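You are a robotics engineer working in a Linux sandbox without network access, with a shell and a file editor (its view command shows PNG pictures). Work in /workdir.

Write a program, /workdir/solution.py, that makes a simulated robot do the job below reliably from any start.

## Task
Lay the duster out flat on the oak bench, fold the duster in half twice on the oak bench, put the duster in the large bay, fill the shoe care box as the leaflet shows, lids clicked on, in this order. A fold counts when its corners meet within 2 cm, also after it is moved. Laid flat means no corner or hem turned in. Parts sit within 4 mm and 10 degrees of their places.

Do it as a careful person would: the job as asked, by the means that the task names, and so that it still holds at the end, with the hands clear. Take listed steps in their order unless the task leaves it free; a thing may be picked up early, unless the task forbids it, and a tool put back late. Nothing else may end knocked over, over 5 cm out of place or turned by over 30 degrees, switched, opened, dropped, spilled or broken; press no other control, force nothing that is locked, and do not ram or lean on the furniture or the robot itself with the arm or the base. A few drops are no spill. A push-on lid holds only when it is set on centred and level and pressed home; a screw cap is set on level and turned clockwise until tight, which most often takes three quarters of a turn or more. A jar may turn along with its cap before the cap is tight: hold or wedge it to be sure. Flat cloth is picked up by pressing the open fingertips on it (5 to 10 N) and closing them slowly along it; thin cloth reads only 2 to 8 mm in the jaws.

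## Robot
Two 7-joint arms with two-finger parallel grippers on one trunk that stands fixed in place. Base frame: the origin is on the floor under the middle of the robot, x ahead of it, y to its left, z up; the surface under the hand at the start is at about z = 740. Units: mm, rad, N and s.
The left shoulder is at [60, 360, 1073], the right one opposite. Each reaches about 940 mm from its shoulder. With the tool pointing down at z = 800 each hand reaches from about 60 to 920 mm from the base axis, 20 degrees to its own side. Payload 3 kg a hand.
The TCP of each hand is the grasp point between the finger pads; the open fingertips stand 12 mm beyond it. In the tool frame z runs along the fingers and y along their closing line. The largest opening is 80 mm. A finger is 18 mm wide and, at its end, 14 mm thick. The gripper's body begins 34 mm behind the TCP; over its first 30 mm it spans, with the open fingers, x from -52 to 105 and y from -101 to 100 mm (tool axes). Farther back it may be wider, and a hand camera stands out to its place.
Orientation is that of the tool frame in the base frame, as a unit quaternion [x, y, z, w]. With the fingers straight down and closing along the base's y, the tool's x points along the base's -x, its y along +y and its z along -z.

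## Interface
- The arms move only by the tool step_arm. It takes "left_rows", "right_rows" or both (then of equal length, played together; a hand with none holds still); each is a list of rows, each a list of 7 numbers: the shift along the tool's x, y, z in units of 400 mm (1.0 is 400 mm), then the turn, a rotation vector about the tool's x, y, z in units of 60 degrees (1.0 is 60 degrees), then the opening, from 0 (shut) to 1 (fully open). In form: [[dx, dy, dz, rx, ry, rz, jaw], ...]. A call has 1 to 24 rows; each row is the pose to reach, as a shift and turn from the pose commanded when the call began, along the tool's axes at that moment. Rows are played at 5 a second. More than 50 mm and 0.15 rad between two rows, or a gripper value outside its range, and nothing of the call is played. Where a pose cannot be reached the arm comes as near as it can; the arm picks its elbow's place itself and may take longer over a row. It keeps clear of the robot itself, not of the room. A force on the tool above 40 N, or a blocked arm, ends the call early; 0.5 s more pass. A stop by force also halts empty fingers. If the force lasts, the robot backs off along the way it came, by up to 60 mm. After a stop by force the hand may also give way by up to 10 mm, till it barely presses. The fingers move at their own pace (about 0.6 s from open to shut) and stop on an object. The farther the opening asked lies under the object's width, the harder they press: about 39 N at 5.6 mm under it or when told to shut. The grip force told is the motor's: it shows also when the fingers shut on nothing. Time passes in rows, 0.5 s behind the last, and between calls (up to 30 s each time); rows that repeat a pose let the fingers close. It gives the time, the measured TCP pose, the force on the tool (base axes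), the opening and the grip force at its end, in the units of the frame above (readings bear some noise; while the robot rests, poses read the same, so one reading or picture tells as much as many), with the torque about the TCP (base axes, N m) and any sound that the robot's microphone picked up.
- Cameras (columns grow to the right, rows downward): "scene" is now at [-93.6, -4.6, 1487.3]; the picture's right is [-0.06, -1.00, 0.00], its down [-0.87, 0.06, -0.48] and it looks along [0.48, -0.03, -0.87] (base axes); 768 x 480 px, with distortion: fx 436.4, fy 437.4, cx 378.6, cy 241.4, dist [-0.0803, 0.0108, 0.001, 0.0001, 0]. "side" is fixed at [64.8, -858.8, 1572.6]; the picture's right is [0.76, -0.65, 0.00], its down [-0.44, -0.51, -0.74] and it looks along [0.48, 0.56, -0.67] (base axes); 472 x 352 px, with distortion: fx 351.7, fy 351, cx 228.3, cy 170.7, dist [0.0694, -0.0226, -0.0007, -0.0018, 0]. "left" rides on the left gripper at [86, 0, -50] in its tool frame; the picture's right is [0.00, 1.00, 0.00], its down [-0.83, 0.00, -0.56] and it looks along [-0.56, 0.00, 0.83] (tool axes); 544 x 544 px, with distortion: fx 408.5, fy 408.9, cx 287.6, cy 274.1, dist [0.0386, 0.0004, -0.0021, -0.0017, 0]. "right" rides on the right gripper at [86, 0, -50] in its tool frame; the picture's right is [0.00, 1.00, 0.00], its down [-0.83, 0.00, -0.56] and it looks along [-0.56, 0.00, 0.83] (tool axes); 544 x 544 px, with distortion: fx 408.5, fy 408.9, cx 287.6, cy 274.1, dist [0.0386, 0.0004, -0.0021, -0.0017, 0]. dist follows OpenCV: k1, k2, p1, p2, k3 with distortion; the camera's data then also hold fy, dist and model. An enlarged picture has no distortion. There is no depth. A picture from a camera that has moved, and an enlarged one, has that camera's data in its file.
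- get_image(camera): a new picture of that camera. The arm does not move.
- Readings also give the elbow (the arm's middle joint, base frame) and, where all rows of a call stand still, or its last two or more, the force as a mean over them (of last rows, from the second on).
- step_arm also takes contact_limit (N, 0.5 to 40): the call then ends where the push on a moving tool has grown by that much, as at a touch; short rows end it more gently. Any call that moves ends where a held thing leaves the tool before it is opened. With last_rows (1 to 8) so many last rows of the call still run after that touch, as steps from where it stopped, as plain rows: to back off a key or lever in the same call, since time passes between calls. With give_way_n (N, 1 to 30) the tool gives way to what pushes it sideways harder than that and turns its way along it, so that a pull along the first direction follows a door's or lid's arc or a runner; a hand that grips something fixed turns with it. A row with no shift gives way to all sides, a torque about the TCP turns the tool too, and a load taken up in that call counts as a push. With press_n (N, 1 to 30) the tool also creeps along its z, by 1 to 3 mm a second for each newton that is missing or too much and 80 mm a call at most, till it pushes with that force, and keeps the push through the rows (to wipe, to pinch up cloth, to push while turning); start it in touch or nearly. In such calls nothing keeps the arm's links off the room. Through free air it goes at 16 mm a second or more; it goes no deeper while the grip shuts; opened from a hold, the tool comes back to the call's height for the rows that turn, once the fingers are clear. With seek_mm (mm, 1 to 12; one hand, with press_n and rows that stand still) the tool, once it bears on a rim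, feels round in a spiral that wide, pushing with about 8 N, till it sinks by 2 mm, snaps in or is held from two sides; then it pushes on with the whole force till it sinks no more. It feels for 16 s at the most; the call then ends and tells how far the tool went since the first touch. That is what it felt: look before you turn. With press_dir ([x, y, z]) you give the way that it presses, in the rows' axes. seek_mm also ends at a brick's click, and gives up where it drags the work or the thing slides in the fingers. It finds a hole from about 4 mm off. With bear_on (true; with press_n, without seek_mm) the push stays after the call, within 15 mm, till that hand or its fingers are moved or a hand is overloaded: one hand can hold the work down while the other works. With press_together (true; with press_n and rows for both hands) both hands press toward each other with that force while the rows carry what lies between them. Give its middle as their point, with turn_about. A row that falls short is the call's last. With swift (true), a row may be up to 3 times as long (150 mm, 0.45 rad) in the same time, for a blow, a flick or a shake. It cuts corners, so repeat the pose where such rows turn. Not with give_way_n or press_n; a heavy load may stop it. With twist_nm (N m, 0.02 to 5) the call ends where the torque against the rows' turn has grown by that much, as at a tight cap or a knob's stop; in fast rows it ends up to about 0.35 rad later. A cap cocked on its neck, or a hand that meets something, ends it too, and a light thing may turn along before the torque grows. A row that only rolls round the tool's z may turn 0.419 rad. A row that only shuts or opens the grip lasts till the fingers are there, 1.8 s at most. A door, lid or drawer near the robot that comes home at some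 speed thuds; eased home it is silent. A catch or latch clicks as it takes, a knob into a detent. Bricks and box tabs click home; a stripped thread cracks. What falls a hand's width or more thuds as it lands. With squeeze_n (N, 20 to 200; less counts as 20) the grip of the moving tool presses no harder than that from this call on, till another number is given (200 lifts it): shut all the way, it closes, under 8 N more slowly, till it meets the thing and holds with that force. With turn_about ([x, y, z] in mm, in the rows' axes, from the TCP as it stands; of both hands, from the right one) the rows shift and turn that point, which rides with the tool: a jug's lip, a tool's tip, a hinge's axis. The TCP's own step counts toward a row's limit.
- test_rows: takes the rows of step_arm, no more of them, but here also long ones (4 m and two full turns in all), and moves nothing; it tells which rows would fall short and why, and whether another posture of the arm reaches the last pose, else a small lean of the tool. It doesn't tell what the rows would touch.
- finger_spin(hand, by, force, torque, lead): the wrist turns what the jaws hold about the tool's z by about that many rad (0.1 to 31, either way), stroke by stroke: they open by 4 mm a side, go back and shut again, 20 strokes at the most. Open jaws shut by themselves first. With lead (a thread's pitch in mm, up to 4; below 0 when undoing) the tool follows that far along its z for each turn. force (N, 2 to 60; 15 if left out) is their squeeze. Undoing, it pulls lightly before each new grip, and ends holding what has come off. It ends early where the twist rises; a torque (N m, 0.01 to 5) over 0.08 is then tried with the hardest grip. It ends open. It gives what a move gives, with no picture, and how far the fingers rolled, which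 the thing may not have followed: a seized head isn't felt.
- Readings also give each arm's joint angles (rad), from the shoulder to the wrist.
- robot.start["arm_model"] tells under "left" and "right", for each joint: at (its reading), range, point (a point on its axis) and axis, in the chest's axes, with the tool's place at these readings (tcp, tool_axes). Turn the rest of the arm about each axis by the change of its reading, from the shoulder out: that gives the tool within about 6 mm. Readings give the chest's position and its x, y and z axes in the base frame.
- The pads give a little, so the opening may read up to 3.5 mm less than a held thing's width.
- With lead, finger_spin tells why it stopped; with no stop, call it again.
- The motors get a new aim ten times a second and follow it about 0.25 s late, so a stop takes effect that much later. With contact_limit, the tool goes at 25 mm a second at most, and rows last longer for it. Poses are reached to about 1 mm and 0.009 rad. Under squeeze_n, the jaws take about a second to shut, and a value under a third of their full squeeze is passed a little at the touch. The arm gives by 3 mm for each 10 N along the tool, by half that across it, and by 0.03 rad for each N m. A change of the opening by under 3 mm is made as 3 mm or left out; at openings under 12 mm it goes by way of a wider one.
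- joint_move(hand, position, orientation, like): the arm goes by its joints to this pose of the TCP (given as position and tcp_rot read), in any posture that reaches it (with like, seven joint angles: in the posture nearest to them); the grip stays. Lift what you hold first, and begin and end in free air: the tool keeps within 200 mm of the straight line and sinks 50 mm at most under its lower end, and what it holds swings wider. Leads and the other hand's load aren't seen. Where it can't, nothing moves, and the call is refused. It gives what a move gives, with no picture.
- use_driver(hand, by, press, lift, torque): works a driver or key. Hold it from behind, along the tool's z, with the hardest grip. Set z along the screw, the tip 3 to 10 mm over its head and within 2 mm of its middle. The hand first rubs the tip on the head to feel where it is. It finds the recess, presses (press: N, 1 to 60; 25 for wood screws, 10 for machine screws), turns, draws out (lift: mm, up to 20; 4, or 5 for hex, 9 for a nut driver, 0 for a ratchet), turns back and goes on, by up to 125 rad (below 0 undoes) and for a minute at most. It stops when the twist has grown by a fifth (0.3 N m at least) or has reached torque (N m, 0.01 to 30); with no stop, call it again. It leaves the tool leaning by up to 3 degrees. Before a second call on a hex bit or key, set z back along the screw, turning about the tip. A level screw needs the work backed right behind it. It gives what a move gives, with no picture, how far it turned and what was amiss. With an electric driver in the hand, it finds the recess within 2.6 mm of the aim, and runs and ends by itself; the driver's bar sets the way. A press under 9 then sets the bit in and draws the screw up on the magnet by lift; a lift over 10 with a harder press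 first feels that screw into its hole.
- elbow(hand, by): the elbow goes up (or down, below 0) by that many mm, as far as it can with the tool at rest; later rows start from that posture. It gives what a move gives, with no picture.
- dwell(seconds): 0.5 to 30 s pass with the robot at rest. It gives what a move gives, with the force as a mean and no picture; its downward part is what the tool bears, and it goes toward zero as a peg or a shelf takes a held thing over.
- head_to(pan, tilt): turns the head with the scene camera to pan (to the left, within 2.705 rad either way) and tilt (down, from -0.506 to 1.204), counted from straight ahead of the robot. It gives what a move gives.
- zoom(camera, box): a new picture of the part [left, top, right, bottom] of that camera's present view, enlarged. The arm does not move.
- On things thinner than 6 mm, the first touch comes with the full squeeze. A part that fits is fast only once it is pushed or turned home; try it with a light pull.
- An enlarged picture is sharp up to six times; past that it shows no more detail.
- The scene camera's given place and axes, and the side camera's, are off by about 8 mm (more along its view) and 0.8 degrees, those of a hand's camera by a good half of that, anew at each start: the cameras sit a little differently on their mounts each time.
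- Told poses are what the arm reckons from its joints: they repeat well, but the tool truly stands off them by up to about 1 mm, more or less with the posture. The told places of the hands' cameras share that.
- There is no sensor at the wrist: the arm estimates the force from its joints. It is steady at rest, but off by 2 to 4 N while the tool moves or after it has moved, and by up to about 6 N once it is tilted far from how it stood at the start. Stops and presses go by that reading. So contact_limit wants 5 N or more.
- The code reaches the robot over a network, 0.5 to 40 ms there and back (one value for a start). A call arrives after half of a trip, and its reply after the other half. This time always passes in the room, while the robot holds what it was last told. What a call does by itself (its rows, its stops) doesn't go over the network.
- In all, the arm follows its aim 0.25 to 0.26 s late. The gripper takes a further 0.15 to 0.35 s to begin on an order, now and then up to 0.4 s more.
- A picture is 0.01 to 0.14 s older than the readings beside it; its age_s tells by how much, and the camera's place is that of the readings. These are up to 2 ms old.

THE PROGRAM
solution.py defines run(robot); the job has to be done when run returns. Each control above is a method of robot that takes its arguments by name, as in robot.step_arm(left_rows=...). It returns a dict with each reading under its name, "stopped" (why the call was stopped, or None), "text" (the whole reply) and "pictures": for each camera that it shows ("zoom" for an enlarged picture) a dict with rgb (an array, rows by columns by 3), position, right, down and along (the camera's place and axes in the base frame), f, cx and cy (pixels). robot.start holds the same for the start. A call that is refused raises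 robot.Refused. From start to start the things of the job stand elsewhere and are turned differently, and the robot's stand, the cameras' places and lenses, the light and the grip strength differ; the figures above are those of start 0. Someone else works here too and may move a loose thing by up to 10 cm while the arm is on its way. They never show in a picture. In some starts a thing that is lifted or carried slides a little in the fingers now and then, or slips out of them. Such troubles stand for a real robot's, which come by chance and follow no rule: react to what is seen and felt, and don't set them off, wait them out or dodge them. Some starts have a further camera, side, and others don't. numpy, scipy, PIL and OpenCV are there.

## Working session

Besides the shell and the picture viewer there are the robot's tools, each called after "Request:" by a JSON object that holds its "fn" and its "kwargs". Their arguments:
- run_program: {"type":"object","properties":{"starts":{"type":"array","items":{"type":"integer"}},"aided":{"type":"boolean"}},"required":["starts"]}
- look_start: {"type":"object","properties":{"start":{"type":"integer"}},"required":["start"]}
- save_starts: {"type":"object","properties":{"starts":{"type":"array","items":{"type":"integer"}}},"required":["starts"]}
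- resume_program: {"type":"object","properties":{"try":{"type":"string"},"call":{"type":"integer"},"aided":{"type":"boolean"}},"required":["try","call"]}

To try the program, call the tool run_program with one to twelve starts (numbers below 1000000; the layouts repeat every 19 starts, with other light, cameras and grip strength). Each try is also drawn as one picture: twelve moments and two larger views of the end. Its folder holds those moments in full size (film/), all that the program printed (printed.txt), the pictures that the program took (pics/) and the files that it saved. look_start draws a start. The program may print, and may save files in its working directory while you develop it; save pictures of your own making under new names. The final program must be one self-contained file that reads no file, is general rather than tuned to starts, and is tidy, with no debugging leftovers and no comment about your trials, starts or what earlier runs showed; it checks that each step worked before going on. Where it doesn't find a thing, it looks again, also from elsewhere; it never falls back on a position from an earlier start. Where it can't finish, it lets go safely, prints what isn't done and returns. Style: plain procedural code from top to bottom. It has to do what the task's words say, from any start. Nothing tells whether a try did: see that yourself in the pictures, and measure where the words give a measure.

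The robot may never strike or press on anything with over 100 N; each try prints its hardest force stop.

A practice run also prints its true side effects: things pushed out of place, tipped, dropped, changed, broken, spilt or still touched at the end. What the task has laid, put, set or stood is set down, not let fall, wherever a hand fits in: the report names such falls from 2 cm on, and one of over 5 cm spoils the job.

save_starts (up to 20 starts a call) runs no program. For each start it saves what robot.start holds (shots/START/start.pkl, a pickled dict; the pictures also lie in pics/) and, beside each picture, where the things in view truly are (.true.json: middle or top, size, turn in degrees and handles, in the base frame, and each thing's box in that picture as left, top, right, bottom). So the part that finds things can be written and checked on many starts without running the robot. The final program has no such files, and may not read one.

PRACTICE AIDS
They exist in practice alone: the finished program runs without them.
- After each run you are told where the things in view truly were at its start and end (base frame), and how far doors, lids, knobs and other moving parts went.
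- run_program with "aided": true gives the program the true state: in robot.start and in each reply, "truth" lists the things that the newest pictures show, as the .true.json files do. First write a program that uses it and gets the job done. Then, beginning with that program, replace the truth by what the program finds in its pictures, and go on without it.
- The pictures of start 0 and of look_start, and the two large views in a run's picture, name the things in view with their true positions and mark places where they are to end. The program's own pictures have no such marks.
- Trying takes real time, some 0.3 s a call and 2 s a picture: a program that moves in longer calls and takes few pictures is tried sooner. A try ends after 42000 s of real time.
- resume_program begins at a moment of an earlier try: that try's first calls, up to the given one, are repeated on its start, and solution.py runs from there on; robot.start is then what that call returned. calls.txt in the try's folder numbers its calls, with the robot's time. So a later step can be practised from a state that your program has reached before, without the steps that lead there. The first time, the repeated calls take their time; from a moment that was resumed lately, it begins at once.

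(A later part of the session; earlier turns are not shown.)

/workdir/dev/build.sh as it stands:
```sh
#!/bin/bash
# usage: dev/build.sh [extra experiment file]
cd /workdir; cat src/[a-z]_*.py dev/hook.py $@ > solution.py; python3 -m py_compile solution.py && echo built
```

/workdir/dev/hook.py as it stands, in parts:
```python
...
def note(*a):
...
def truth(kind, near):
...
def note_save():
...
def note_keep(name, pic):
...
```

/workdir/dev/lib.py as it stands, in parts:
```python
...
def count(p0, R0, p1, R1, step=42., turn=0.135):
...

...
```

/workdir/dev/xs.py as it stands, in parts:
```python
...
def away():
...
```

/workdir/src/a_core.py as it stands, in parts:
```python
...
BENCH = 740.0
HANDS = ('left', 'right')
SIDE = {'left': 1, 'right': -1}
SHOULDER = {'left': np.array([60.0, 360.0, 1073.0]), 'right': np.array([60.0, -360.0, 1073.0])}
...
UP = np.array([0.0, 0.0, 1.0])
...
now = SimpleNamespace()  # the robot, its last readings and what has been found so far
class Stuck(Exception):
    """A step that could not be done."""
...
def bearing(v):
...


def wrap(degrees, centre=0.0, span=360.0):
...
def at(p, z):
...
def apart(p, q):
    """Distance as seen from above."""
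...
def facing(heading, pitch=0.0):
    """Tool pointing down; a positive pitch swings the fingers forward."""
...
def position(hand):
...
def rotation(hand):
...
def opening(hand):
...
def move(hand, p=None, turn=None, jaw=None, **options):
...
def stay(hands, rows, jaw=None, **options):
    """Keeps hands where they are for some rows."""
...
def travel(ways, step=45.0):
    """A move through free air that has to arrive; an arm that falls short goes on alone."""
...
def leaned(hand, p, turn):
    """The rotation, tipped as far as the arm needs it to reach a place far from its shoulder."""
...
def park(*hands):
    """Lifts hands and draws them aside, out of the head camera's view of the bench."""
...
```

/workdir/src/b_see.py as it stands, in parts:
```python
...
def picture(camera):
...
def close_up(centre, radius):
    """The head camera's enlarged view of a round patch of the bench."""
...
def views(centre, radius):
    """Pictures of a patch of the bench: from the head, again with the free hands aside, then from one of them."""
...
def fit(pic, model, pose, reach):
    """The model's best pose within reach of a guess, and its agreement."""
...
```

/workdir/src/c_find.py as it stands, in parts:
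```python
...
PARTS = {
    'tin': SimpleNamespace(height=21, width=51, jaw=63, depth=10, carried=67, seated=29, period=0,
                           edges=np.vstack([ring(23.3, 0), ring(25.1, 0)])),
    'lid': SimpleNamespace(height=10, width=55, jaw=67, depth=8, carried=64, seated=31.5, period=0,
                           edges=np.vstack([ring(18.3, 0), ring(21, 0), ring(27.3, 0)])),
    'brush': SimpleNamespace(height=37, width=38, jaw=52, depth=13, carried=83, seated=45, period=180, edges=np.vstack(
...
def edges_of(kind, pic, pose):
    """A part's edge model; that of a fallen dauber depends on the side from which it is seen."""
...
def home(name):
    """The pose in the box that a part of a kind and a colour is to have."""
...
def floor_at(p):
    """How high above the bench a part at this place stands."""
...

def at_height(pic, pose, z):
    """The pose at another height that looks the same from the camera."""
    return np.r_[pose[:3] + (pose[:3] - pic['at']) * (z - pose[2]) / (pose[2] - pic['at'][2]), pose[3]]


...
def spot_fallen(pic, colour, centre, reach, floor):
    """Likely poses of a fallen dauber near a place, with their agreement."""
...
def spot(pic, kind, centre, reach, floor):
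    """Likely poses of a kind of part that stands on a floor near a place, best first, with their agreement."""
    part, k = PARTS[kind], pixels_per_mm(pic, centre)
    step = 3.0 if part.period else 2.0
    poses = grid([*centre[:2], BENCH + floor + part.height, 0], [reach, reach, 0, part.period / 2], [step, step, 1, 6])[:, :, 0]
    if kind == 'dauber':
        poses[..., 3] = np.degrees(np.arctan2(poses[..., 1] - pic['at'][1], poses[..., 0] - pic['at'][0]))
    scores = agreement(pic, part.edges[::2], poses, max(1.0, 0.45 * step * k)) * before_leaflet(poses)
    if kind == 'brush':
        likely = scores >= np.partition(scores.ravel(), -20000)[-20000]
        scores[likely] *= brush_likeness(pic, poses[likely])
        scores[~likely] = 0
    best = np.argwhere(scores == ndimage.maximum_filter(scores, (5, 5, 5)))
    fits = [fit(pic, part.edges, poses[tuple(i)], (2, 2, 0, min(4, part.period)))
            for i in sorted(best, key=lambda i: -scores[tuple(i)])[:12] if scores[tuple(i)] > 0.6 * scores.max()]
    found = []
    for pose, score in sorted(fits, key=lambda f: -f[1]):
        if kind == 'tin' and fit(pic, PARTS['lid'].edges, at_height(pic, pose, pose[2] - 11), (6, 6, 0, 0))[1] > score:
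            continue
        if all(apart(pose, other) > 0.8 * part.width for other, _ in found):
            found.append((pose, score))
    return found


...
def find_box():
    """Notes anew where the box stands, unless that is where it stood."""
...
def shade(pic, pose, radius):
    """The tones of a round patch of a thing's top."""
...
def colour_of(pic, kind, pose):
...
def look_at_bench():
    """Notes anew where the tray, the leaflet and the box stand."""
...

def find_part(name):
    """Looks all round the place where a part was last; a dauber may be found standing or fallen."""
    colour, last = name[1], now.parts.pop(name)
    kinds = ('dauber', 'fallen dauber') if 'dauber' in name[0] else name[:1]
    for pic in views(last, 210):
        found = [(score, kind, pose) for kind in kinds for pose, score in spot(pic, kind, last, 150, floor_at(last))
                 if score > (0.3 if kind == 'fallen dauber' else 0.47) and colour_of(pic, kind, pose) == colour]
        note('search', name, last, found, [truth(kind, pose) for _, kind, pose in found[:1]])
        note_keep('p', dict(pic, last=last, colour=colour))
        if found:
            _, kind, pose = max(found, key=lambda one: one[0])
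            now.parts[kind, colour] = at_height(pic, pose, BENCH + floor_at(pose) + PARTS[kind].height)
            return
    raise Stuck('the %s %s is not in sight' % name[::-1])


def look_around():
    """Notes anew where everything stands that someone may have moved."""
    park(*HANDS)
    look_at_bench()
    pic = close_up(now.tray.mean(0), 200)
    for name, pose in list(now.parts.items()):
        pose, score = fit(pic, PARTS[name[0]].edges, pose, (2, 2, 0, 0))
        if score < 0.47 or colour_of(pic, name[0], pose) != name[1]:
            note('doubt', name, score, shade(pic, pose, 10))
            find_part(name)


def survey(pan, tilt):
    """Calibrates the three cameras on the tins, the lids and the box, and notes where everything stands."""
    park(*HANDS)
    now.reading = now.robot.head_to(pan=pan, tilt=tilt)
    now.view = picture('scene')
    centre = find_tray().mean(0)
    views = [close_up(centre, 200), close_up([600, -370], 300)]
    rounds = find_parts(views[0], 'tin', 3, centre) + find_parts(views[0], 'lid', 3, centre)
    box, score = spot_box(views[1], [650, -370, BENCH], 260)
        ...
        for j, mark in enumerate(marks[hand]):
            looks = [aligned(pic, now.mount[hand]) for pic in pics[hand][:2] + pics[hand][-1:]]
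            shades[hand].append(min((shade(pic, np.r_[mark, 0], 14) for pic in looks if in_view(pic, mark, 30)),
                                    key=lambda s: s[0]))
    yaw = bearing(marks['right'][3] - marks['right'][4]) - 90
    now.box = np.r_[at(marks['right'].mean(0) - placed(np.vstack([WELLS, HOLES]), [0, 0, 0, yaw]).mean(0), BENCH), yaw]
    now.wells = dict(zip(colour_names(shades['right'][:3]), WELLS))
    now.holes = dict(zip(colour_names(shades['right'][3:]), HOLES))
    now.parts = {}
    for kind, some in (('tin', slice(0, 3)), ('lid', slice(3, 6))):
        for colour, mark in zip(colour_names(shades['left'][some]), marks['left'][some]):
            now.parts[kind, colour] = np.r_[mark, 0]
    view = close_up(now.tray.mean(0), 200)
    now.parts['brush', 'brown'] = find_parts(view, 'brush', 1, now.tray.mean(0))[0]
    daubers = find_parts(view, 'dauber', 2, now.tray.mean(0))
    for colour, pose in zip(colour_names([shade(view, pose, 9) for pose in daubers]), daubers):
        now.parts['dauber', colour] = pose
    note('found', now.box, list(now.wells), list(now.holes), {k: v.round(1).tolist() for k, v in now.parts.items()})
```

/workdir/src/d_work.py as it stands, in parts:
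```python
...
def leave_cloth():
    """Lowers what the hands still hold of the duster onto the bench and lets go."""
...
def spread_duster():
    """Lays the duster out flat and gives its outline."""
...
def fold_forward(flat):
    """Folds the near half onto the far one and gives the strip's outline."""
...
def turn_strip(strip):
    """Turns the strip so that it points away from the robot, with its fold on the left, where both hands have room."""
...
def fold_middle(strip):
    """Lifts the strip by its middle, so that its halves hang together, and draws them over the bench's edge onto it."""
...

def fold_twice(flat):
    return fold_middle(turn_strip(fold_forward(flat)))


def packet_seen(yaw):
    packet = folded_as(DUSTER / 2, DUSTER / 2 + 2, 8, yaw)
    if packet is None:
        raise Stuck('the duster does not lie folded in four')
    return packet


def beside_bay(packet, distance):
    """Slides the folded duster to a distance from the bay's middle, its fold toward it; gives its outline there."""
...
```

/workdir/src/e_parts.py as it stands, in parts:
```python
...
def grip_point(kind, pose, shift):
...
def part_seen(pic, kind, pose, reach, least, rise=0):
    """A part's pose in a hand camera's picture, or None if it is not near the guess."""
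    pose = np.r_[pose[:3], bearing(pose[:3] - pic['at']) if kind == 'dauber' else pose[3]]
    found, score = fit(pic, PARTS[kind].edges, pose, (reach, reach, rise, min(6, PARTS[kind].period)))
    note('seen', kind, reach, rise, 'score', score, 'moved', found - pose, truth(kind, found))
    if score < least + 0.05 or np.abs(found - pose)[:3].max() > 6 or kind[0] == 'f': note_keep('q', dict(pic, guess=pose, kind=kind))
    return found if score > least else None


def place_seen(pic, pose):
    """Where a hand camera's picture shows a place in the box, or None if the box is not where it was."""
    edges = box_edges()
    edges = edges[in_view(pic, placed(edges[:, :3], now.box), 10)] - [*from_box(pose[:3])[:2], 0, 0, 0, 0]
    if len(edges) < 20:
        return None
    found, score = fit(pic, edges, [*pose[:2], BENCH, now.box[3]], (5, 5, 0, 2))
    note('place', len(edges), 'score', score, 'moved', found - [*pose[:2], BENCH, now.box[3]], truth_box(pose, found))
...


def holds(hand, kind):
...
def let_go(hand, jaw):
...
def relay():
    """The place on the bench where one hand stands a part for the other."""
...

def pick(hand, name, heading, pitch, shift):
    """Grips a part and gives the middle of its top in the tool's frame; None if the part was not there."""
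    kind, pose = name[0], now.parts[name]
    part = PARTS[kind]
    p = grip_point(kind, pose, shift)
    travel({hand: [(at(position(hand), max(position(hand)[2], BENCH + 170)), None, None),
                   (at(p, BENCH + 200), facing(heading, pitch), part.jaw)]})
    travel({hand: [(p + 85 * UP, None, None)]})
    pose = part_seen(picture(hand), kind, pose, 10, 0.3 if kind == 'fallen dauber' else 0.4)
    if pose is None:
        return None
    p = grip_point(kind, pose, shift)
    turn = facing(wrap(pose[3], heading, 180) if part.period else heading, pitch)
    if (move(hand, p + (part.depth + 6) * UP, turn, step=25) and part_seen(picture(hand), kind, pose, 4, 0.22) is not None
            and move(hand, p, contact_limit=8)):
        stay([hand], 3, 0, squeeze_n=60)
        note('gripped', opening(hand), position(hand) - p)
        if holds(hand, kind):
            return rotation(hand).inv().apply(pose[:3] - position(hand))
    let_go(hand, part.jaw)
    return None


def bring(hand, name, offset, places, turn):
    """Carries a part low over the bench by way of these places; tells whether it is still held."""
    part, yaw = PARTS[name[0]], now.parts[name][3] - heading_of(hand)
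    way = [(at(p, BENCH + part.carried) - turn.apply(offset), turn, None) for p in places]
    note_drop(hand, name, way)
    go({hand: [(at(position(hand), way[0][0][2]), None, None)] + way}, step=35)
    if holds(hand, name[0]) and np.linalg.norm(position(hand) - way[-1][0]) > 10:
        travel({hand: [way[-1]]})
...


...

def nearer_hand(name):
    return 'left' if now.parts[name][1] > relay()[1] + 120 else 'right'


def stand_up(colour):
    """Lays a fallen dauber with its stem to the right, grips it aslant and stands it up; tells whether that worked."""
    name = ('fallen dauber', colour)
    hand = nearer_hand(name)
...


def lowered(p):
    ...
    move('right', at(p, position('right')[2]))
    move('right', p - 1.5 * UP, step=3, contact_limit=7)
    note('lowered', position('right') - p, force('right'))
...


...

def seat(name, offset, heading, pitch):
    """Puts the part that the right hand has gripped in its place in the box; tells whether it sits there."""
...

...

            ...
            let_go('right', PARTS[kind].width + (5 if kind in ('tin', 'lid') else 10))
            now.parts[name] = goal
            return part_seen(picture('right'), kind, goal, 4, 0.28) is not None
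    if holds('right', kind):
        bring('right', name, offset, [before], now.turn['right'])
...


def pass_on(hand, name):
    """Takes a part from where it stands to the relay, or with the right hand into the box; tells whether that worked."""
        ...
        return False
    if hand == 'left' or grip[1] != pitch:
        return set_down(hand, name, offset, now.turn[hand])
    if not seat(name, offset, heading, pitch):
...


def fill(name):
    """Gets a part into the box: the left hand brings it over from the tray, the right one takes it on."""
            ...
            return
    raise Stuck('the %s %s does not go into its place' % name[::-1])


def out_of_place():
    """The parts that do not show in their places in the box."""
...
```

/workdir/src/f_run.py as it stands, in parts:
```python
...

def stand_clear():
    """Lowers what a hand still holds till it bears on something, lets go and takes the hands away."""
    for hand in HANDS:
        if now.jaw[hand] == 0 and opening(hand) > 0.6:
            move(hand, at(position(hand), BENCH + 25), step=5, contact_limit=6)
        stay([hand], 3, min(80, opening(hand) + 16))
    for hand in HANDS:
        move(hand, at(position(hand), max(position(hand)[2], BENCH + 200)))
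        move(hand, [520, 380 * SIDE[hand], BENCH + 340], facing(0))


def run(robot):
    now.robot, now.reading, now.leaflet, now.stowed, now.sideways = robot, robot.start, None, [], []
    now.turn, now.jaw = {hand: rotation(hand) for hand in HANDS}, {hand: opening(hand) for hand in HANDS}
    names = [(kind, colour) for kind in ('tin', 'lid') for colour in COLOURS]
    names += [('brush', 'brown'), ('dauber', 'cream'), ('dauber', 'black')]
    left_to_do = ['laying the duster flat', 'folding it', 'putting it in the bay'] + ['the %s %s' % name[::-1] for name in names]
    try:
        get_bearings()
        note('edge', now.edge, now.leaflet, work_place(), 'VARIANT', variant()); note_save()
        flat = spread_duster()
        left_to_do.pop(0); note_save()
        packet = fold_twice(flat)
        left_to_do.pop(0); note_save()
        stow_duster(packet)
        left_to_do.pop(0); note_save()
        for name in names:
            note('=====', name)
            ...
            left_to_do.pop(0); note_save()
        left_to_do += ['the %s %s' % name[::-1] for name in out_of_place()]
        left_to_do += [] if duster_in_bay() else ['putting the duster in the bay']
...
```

```bash
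cd /workdir && python3 - <<'E'
def edit(f, pairs):
    s=open(f).read()
    for a,b in pairs:
        if isinstance(a,tuple):
            i=s.index(a[0]); j=s.index(a[1],i); s=s[:i]+b+s[j:]; continue
        assert s.count(a)==1,(f,a,s.count(a))
        s=s.replace(a,b)
    open(f,'w').write(s)
edit('src/c_find.py',[
(('def find_part(name)','def survey'),'''def find_part(name):
    """Looks all round the place where a part was last; a dauber may be found standing or fallen."""
    colour, last = name[1], now.parts[name]
    kind = 'dauber' if 'dauber' in name[0] else name[0]
    for pic, reach, least in zip(views(last, 210), (150, 230, 150), (0.47, 0.4, 0.36)):
        found = [(score + 0.1, kind, pose) for pose, score in spot(pic, kind, last, reach, floor_at(last))
                 if score > least and colour_of(pic, kind, pose) == colour]
        if kind == 'dauber':
            found += [(score, 'fallen dauber', pose) for pose, score in spot_fallen(pic, colour, last, reach, floor_at(last))
                      if score > least - 0.04]
        found.sort(key=lambda one: -one[0])
        note('search', name, last, found[:2], [truth(kind, pose) for _, kind, pose in found[:1]])
        note_keep('p', dict(pic, last=last, colour=colour, kind=kind))
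        if found:
            _, kind, pose = found[0]
            del now.parts[name]
            now.parts[kind, colour] = at_height(pic['at'], pose, BENCH + floor_at(pose) + PARTS[kind].height)
            now.seen_from[kind, colour] = pic['at']
            return


def look_around():
    """Notes anew where everything stands that someone may have moved."""
    park(*HANDS)
    look_at_bench()
    pic = close_up(now.tray.mean(0), 200)
    for name, pose in list(now.parts.items()):
        pose, score = fit(pic, edges_of(name[0], pic, pose), pose, (2, 2, 0, 0))
        if score < 0.47 or colour_of(pic, name[0], pose) != name[1]:
            note('doubt', name, score, shade(pic, pose, 10))
            find_part(name)


'''),
('''def at_height(pic, pose, z):
    """The pose at another height that looks the same from the camera."""
    return np.r_[pose[:3] + (pose[:3] - pic['at']) * (z - pose[2]) / (pose[2] - pic['at'][2]), pose[3]]''',
'''def at_height(eye, pose, z):
    """The pose at another height that looks the same from a camera's place."""
    return np.r_[pose[:3] + (pose[:3] - eye) * (z - pose[2]) / (pose[2] - eye[2]), pose[3]]'''),
("at_height(pic, pose, pose[2] - 11)","at_height(pic['at'], pose, pose[2] - 11)"),
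("    now.parts = {}\n","    now.parts, now.seen_from = {}, {}\n"),
])
edit('src/e_parts.py',[
("fit(pic, PARTS[kind].edges, pose, (reach, reach, rise, min(6, PARTS[kind].period)))","fit(pic, edges_of(kind, pic, pose), pose, (reach, reach, rise, min(6, PARTS[kind].period)))"),
('def place_seen(pic, pose):','''def at_true_height(pic, kind, pose, eye):
    """A part that was seen from one place, put at the height at which it also fits a hand camera's picture."""
    guesses = [at_height(eye, pose, pose[2] + rise) for rise in range(-12, 25, 3)]
    merits = []
    for guess in guesses:
        guess[3] = bearing(guess[:3] - pic['at']) if kind == 'dauber' else guess[3]
        found, score = fit(pic, edges_of(kind, pic, guess), guess, (5, 5, 0, min(6, PARTS[kind].period)))
        merits.append(score - 0.02 * apart(found, guess) + 0.06 * (guess[2] == pose[2]))
    note('heights', pose[2], np.round(merits, 2))
    return guesses[int(np.argmax(merits))]


def place_seen(pic, pose):'''),
(('def pick(hand','def bring('),'''def pick(hand, name, heading, pitch, shift):
    """Grips a part and gives the middle of its top in the tool's frame; None if the part was not there."""
    kind, pose = name[0], now.parts[name]
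    part = PARTS[kind]

    def turned(pose):
        return leaned(hand, pose[:3], facing(wrap(pose[3], heading, 180), pitch)) if part.period else facing(heading, pitch)

    p = grip_point(kind, pose, shift)
    travel({hand: [(at(position(hand), max(position(hand)[2], BENCH + 170)), None, None), (at(p, BENCH + 200), turned(pose), part.jaw)]})
    travel({hand: [(p + 85 * UP, None, None)]})
    pic = picture(hand)
    if name in now.seen_from:
        pose = at_true_height(pic, kind, pose, now.seen_from.pop(name))
    pose = part_seen(pic, kind, pose, 10, 0.38)
    if pose is None:
        return None
    now.parts[name], p = pose, grip_point(kind, pose, shift)
    if move(hand, p + (part.depth + 6) * UP, turned(pose), step=25) and part_seen(picture(hand), kind, pose, 4, 0.22) is not None:
        move(hand, p, contact_limit=9)
        if position(hand)[2] < p[2] + part.depth / 3:
            stay([hand], 3, 0, squeeze_n=60)
        note('gripped', opening(hand), position(hand) - p)
        if holds(hand, kind):
            return rotation(hand).inv().apply(pose[:3] - position(hand))
    let_go(hand, part.jaw)
    return None


'''),
(('def nearer_hand','def stand_up'),'''def nearer_hand(name):
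    """The right hand if a part stands within its easy reach, or else the hand whose shoulder is nearer."""
    p = now.parts[name]
    return 'right' if p[1] < 0 or p[1] < relay()[1] + 120 and apart(p, SHOULDER['right']) < 765 else 'left'


'''),
("move('right', p - 1.5 * UP, step=3, contact_limit=7)","move('right', p - 1.5 * UP, step=3, contact_limit=10)"),
('''            now.parts[name] = goal
            return part_seen(picture('right'), kind, goal, 4, 0.28) is not None
''','''            now.parts[name] = goal
            return part_seen(picture('right'), kind, goal, 4, 0.28) is not None or not out_of_place([name])
'''),
('''    if hand == 'left' or grip[1] != pitch:
        return set_down''','''
    # A part that lay on something uneven, or far off, may sit askew in the fingers.
    pose = now.parts[name]
    level = abs(pose[2] - BENCH - floor_at(pose) - PARTS[name[0]].height) < 2 and apart(pose, SHOULDER[hand]) < 784
    if hand == 'left' or grip[1] != pitch or not level:
        return set_down'''),
(('def fill(name)','    raise Stuck(\'the %s %s does not go'),'''def stand_clear():
    """Lowers what a hand still holds till it bears on something, lets go and takes the hands away."""
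    for hand in HANDS:
        if now.jaw[hand] == 0 and opening(hand) > 0.6:
            move(hand, at(position(hand), BENCH + 25), step=5, contact_limit=8)
        stay([hand], 3, min(80, opening(hand) + 16))
    for hand in HANDS:
        move(hand, at(position(hand), max(position(hand)[2], BENCH + 200)))
        move(hand, [520, 380 * SIDE[hand], BENCH + 340], facing(0))


def fill(name):
    """Gets a part into the box: the left hand brings it over from the tray, the right one takes it on."""
    for _ in range(12):
        try:
            if name in now.parts and nearer_hand(name) == 'right':
                find_box()
            worked = pass_on(nearer_hand(name), name) if name in now.parts else stand_up(name[1])
        except Stuck as trouble:
            note('trouble', trouble)
            stand_clear()
            worked = False
        if name in now.stowed:
            return
        if not worked:
            look_around()
'''),
])
s=open('src/e_parts.py').read()
i=s.index('def out_of_place')
s=s[:i].rstrip()+'\n'
s=s.replace('def seat(name','''def out_of_place(names):
    """Those of some parts that do not show in their places in the box."""
    park(*HANDS)
    find_box()
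    for pic in views(now.box, 200):
        note_keep('e', pic)
        names = [name for name in names if part_seen(pic, name[0], home(name), 3, 0.25) is None]
        if not names:
            break
    return names


def seat(name''')
open('src/e_parts.py','w').write(s)
edit('src/f_run.py',[
(('def stand_clear','def run('),''),
("out_of_place()]","out_of_place(names[3:])]"),
('''        flat = spread_duster()
        left_to_do.pop(0); note_save()
        packet = fold_twice(flat)
''','''        flat = spread_duster()
        left_to_do.pop(0); note_save()
        packet = fold_twice(flat)
'''),
])
edit('src/d_work.py',[
('''def fold_twice(flat):
    return fold_middle(turn_strip(fold_forward(flat)))
''','''def fold_twice(flat):
    """Folds the flat duster in four and gives its outline; after a mishap it is laid out flat again."""
    for _ in range(2):
        try:
            return fold_middle(turn_strip(fold_forward(flat)))
        except Stuck as trouble:
            note('trouble', trouble)
            leave_cloth()
            park(*HANDS)
            flat = spread_duster()
    return fold_middle(turn_strip(fold_forward(flat)))
'''),
])
E
cat > dev/y1.py <<'E'
STARTS = [475, 476, 477, 478, 479, 480, 481, 482, 484, 486, 487, 490]
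E
dev/build.sh dev/y1.py; sed -n 1,200p dev/stub.py | head -80
```

```text
built
"""kinematic mock with the perception stubbed out: catches python errors and row-limit violations"""
exec(open('/workdir/dev/replay.py').read().split("os.makedirs('/tmp/mockrun'")[0])
from types import SimpleNamespace
os.makedirs('/tmp/mockrun', exist_ok=True); os.chdir('/tmp/mockrun')
for start in sys.argv[2:]:
    os.environ['MOCK'] = start; m = Replay(sys.argv[1]); g = {}; exec(open('/workdir/solution.py').read(), g)
    rng = np.random.default_rng(int(start)); P = float(os.environ.get('P', 0)); bad = lambda: rng.random() < P
    def folded_as(length, width, z, yaw=0.0):
        c = g['placed'](np.array([[-1, -1, 0], [1, -1, 0], [1, 1, 0], [-1, 1, 0]]) * [length / 2, width / 2, 0], [*g['now'].duster[:2], 742, yaw])
        s = SimpleNamespace(corners=c, middle=c.mean(0), stray=3, sides=np.array([length, width] * 2), yaw=yaw); g['note_sheet'](s); return s
    g['folded_as'] = folded_as; g['corner_seen'] = lambda hand, p, *a: None if bad() else np.array(p); g['hem'] = lambda rim, p, way, *a: None if bad() else (p, g['unit'](way))
    def after(name, result):
        real = g[name]
        def f(*a, **k):
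            try: r = real(*a, **k)
            except g['Stuck']: r = None
            return result(r, *a)
        g[name] = f
    after('outline', lambda r, *a: np.zeros((5, 3)) if r is None and len(a) > 3 and a[3] == 8 else r)
    after('part_seen', lambda r, pic, kind, pose, *a: None if bad() else np.array(pose, float))
    after('place_seen', lambda r, pic, pose: None if bad() else np.array(pose, float))
    after('duster_in_bay', lambda r: True)
    g['find_box'] = g['look_at_bench'] = lambda: None; g['find_part'] = lambda name: 'dauber' in name[0] and abs(g['now'].parts[name][1]) < 200 and g['now'].parts.update({('fallen dauber', name[1]): np.r_[g['now'].parts.pop(name)[:2], 766, 200]})
    g['holds'] = lambda hand, kind: g['now'].jaw[hand] == 0 and not bad()
    rep = m.rep; m.rep = lambda *a: dict(rep(*a), text='snap' if g['now'].jaw['right'] == 0 and m.st['right_position'][2] < 780 and len(g['now'].stowed) in (3, 4, 5) and not bad() else '')
    g['run'](m); print(start, 'ok', round(m.st['time'], 1), g['_dev'].calls)
    print(''.join(l[:200].rstrip('\n') + '\n' for l in open('log.txt').readlines()[-int(os.environ.get('N', 12)):]))
```

```bash
cd /workdir && (N=6 P=0.0 timeout 280 python3 dev/stub.py 049_start133 475 476 2>&1 | cut -c1-200 | tail -16) ; (N=8 P=0.1 timeout 280 python3 dev/stub.py 049_start133 477 2>&1 | cut -c1-200 | tail -12)
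```

```text
475 ok 485.5 401
390|478 seen brush 3 0 score 0.19 moved [2.5,4.8,0.00,1.3] true-est [-55.3,691.9,-3.0] tilt 0
390|478 seen dauber 3 0 score 0.00 moved [-5.5,-5.5,0.00,0.00] true-est [21.9,840.7,-3.0] tilt 0
390|478 seen dauber 3 0 score -0.00 moved [-5.2,2.5,0.00,0.00] true-est [5.2,667.6,-3.0] tilt 0
393|479 bay OPEN 0.27 [[504,-127,757],[449,-74,741],[364,-21,741],[402,-136,746]] [-84.6,152.2] [75.9,226.8]
401|485 PRINT All done.
401|485 END real 28.0

476 ok 486.8 402
391|479 seen brush 3 0 score 0.19 moved [2.5,4.8,0.00,1.3] true-est [-55.3,691.9,-3.0] tilt 0
391|479 seen dauber 3 0 score 0.00 moved [-5.5,-5.5,0.00,0.00] true-est [21.9,840.7,-3.0] tilt 0
391|479 seen dauber 3 0 score -0.00 moved [-5.2,2.5,0.00,0.00] true-est [5.2,667.6,-3.0] tilt 0
394|480 bay OPEN 0.27 [[504,-127,757],[449,-74,741],[364,-21,741],[402,-136,746]] [-84.6,152.2] [75.9,226.8]
402|487 PRINT All done.
402|487 END real 27.8

477 ok 756.5 604
582|727 set down [0.00,0.00,-1.5] [0.00,0.00,0.00] 2.5
588|737 seen fallen dauber 10 0 score 0.19 moved [-1.7,11.4,0.00,-2.8] true-est [152.7,299.6,69.0] tilt 0
590|738 seen fallen dauber 4 0 score 0.20 moved [-3.6,-3.7,0.00,0.40] true-est [154.6,314.7,69.0] tilt 0
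592|740 gripped 2.5 [0.00,0.00,0.00]
595|746 set down [0.00,0.00,-1.5] [0.00,0.00,0.00] 2.5
598|752 PRINT Stopped: the black dauber does not go into its place
604|757 PRINT Not done: the black dauber
604|757 END real 37.2
```

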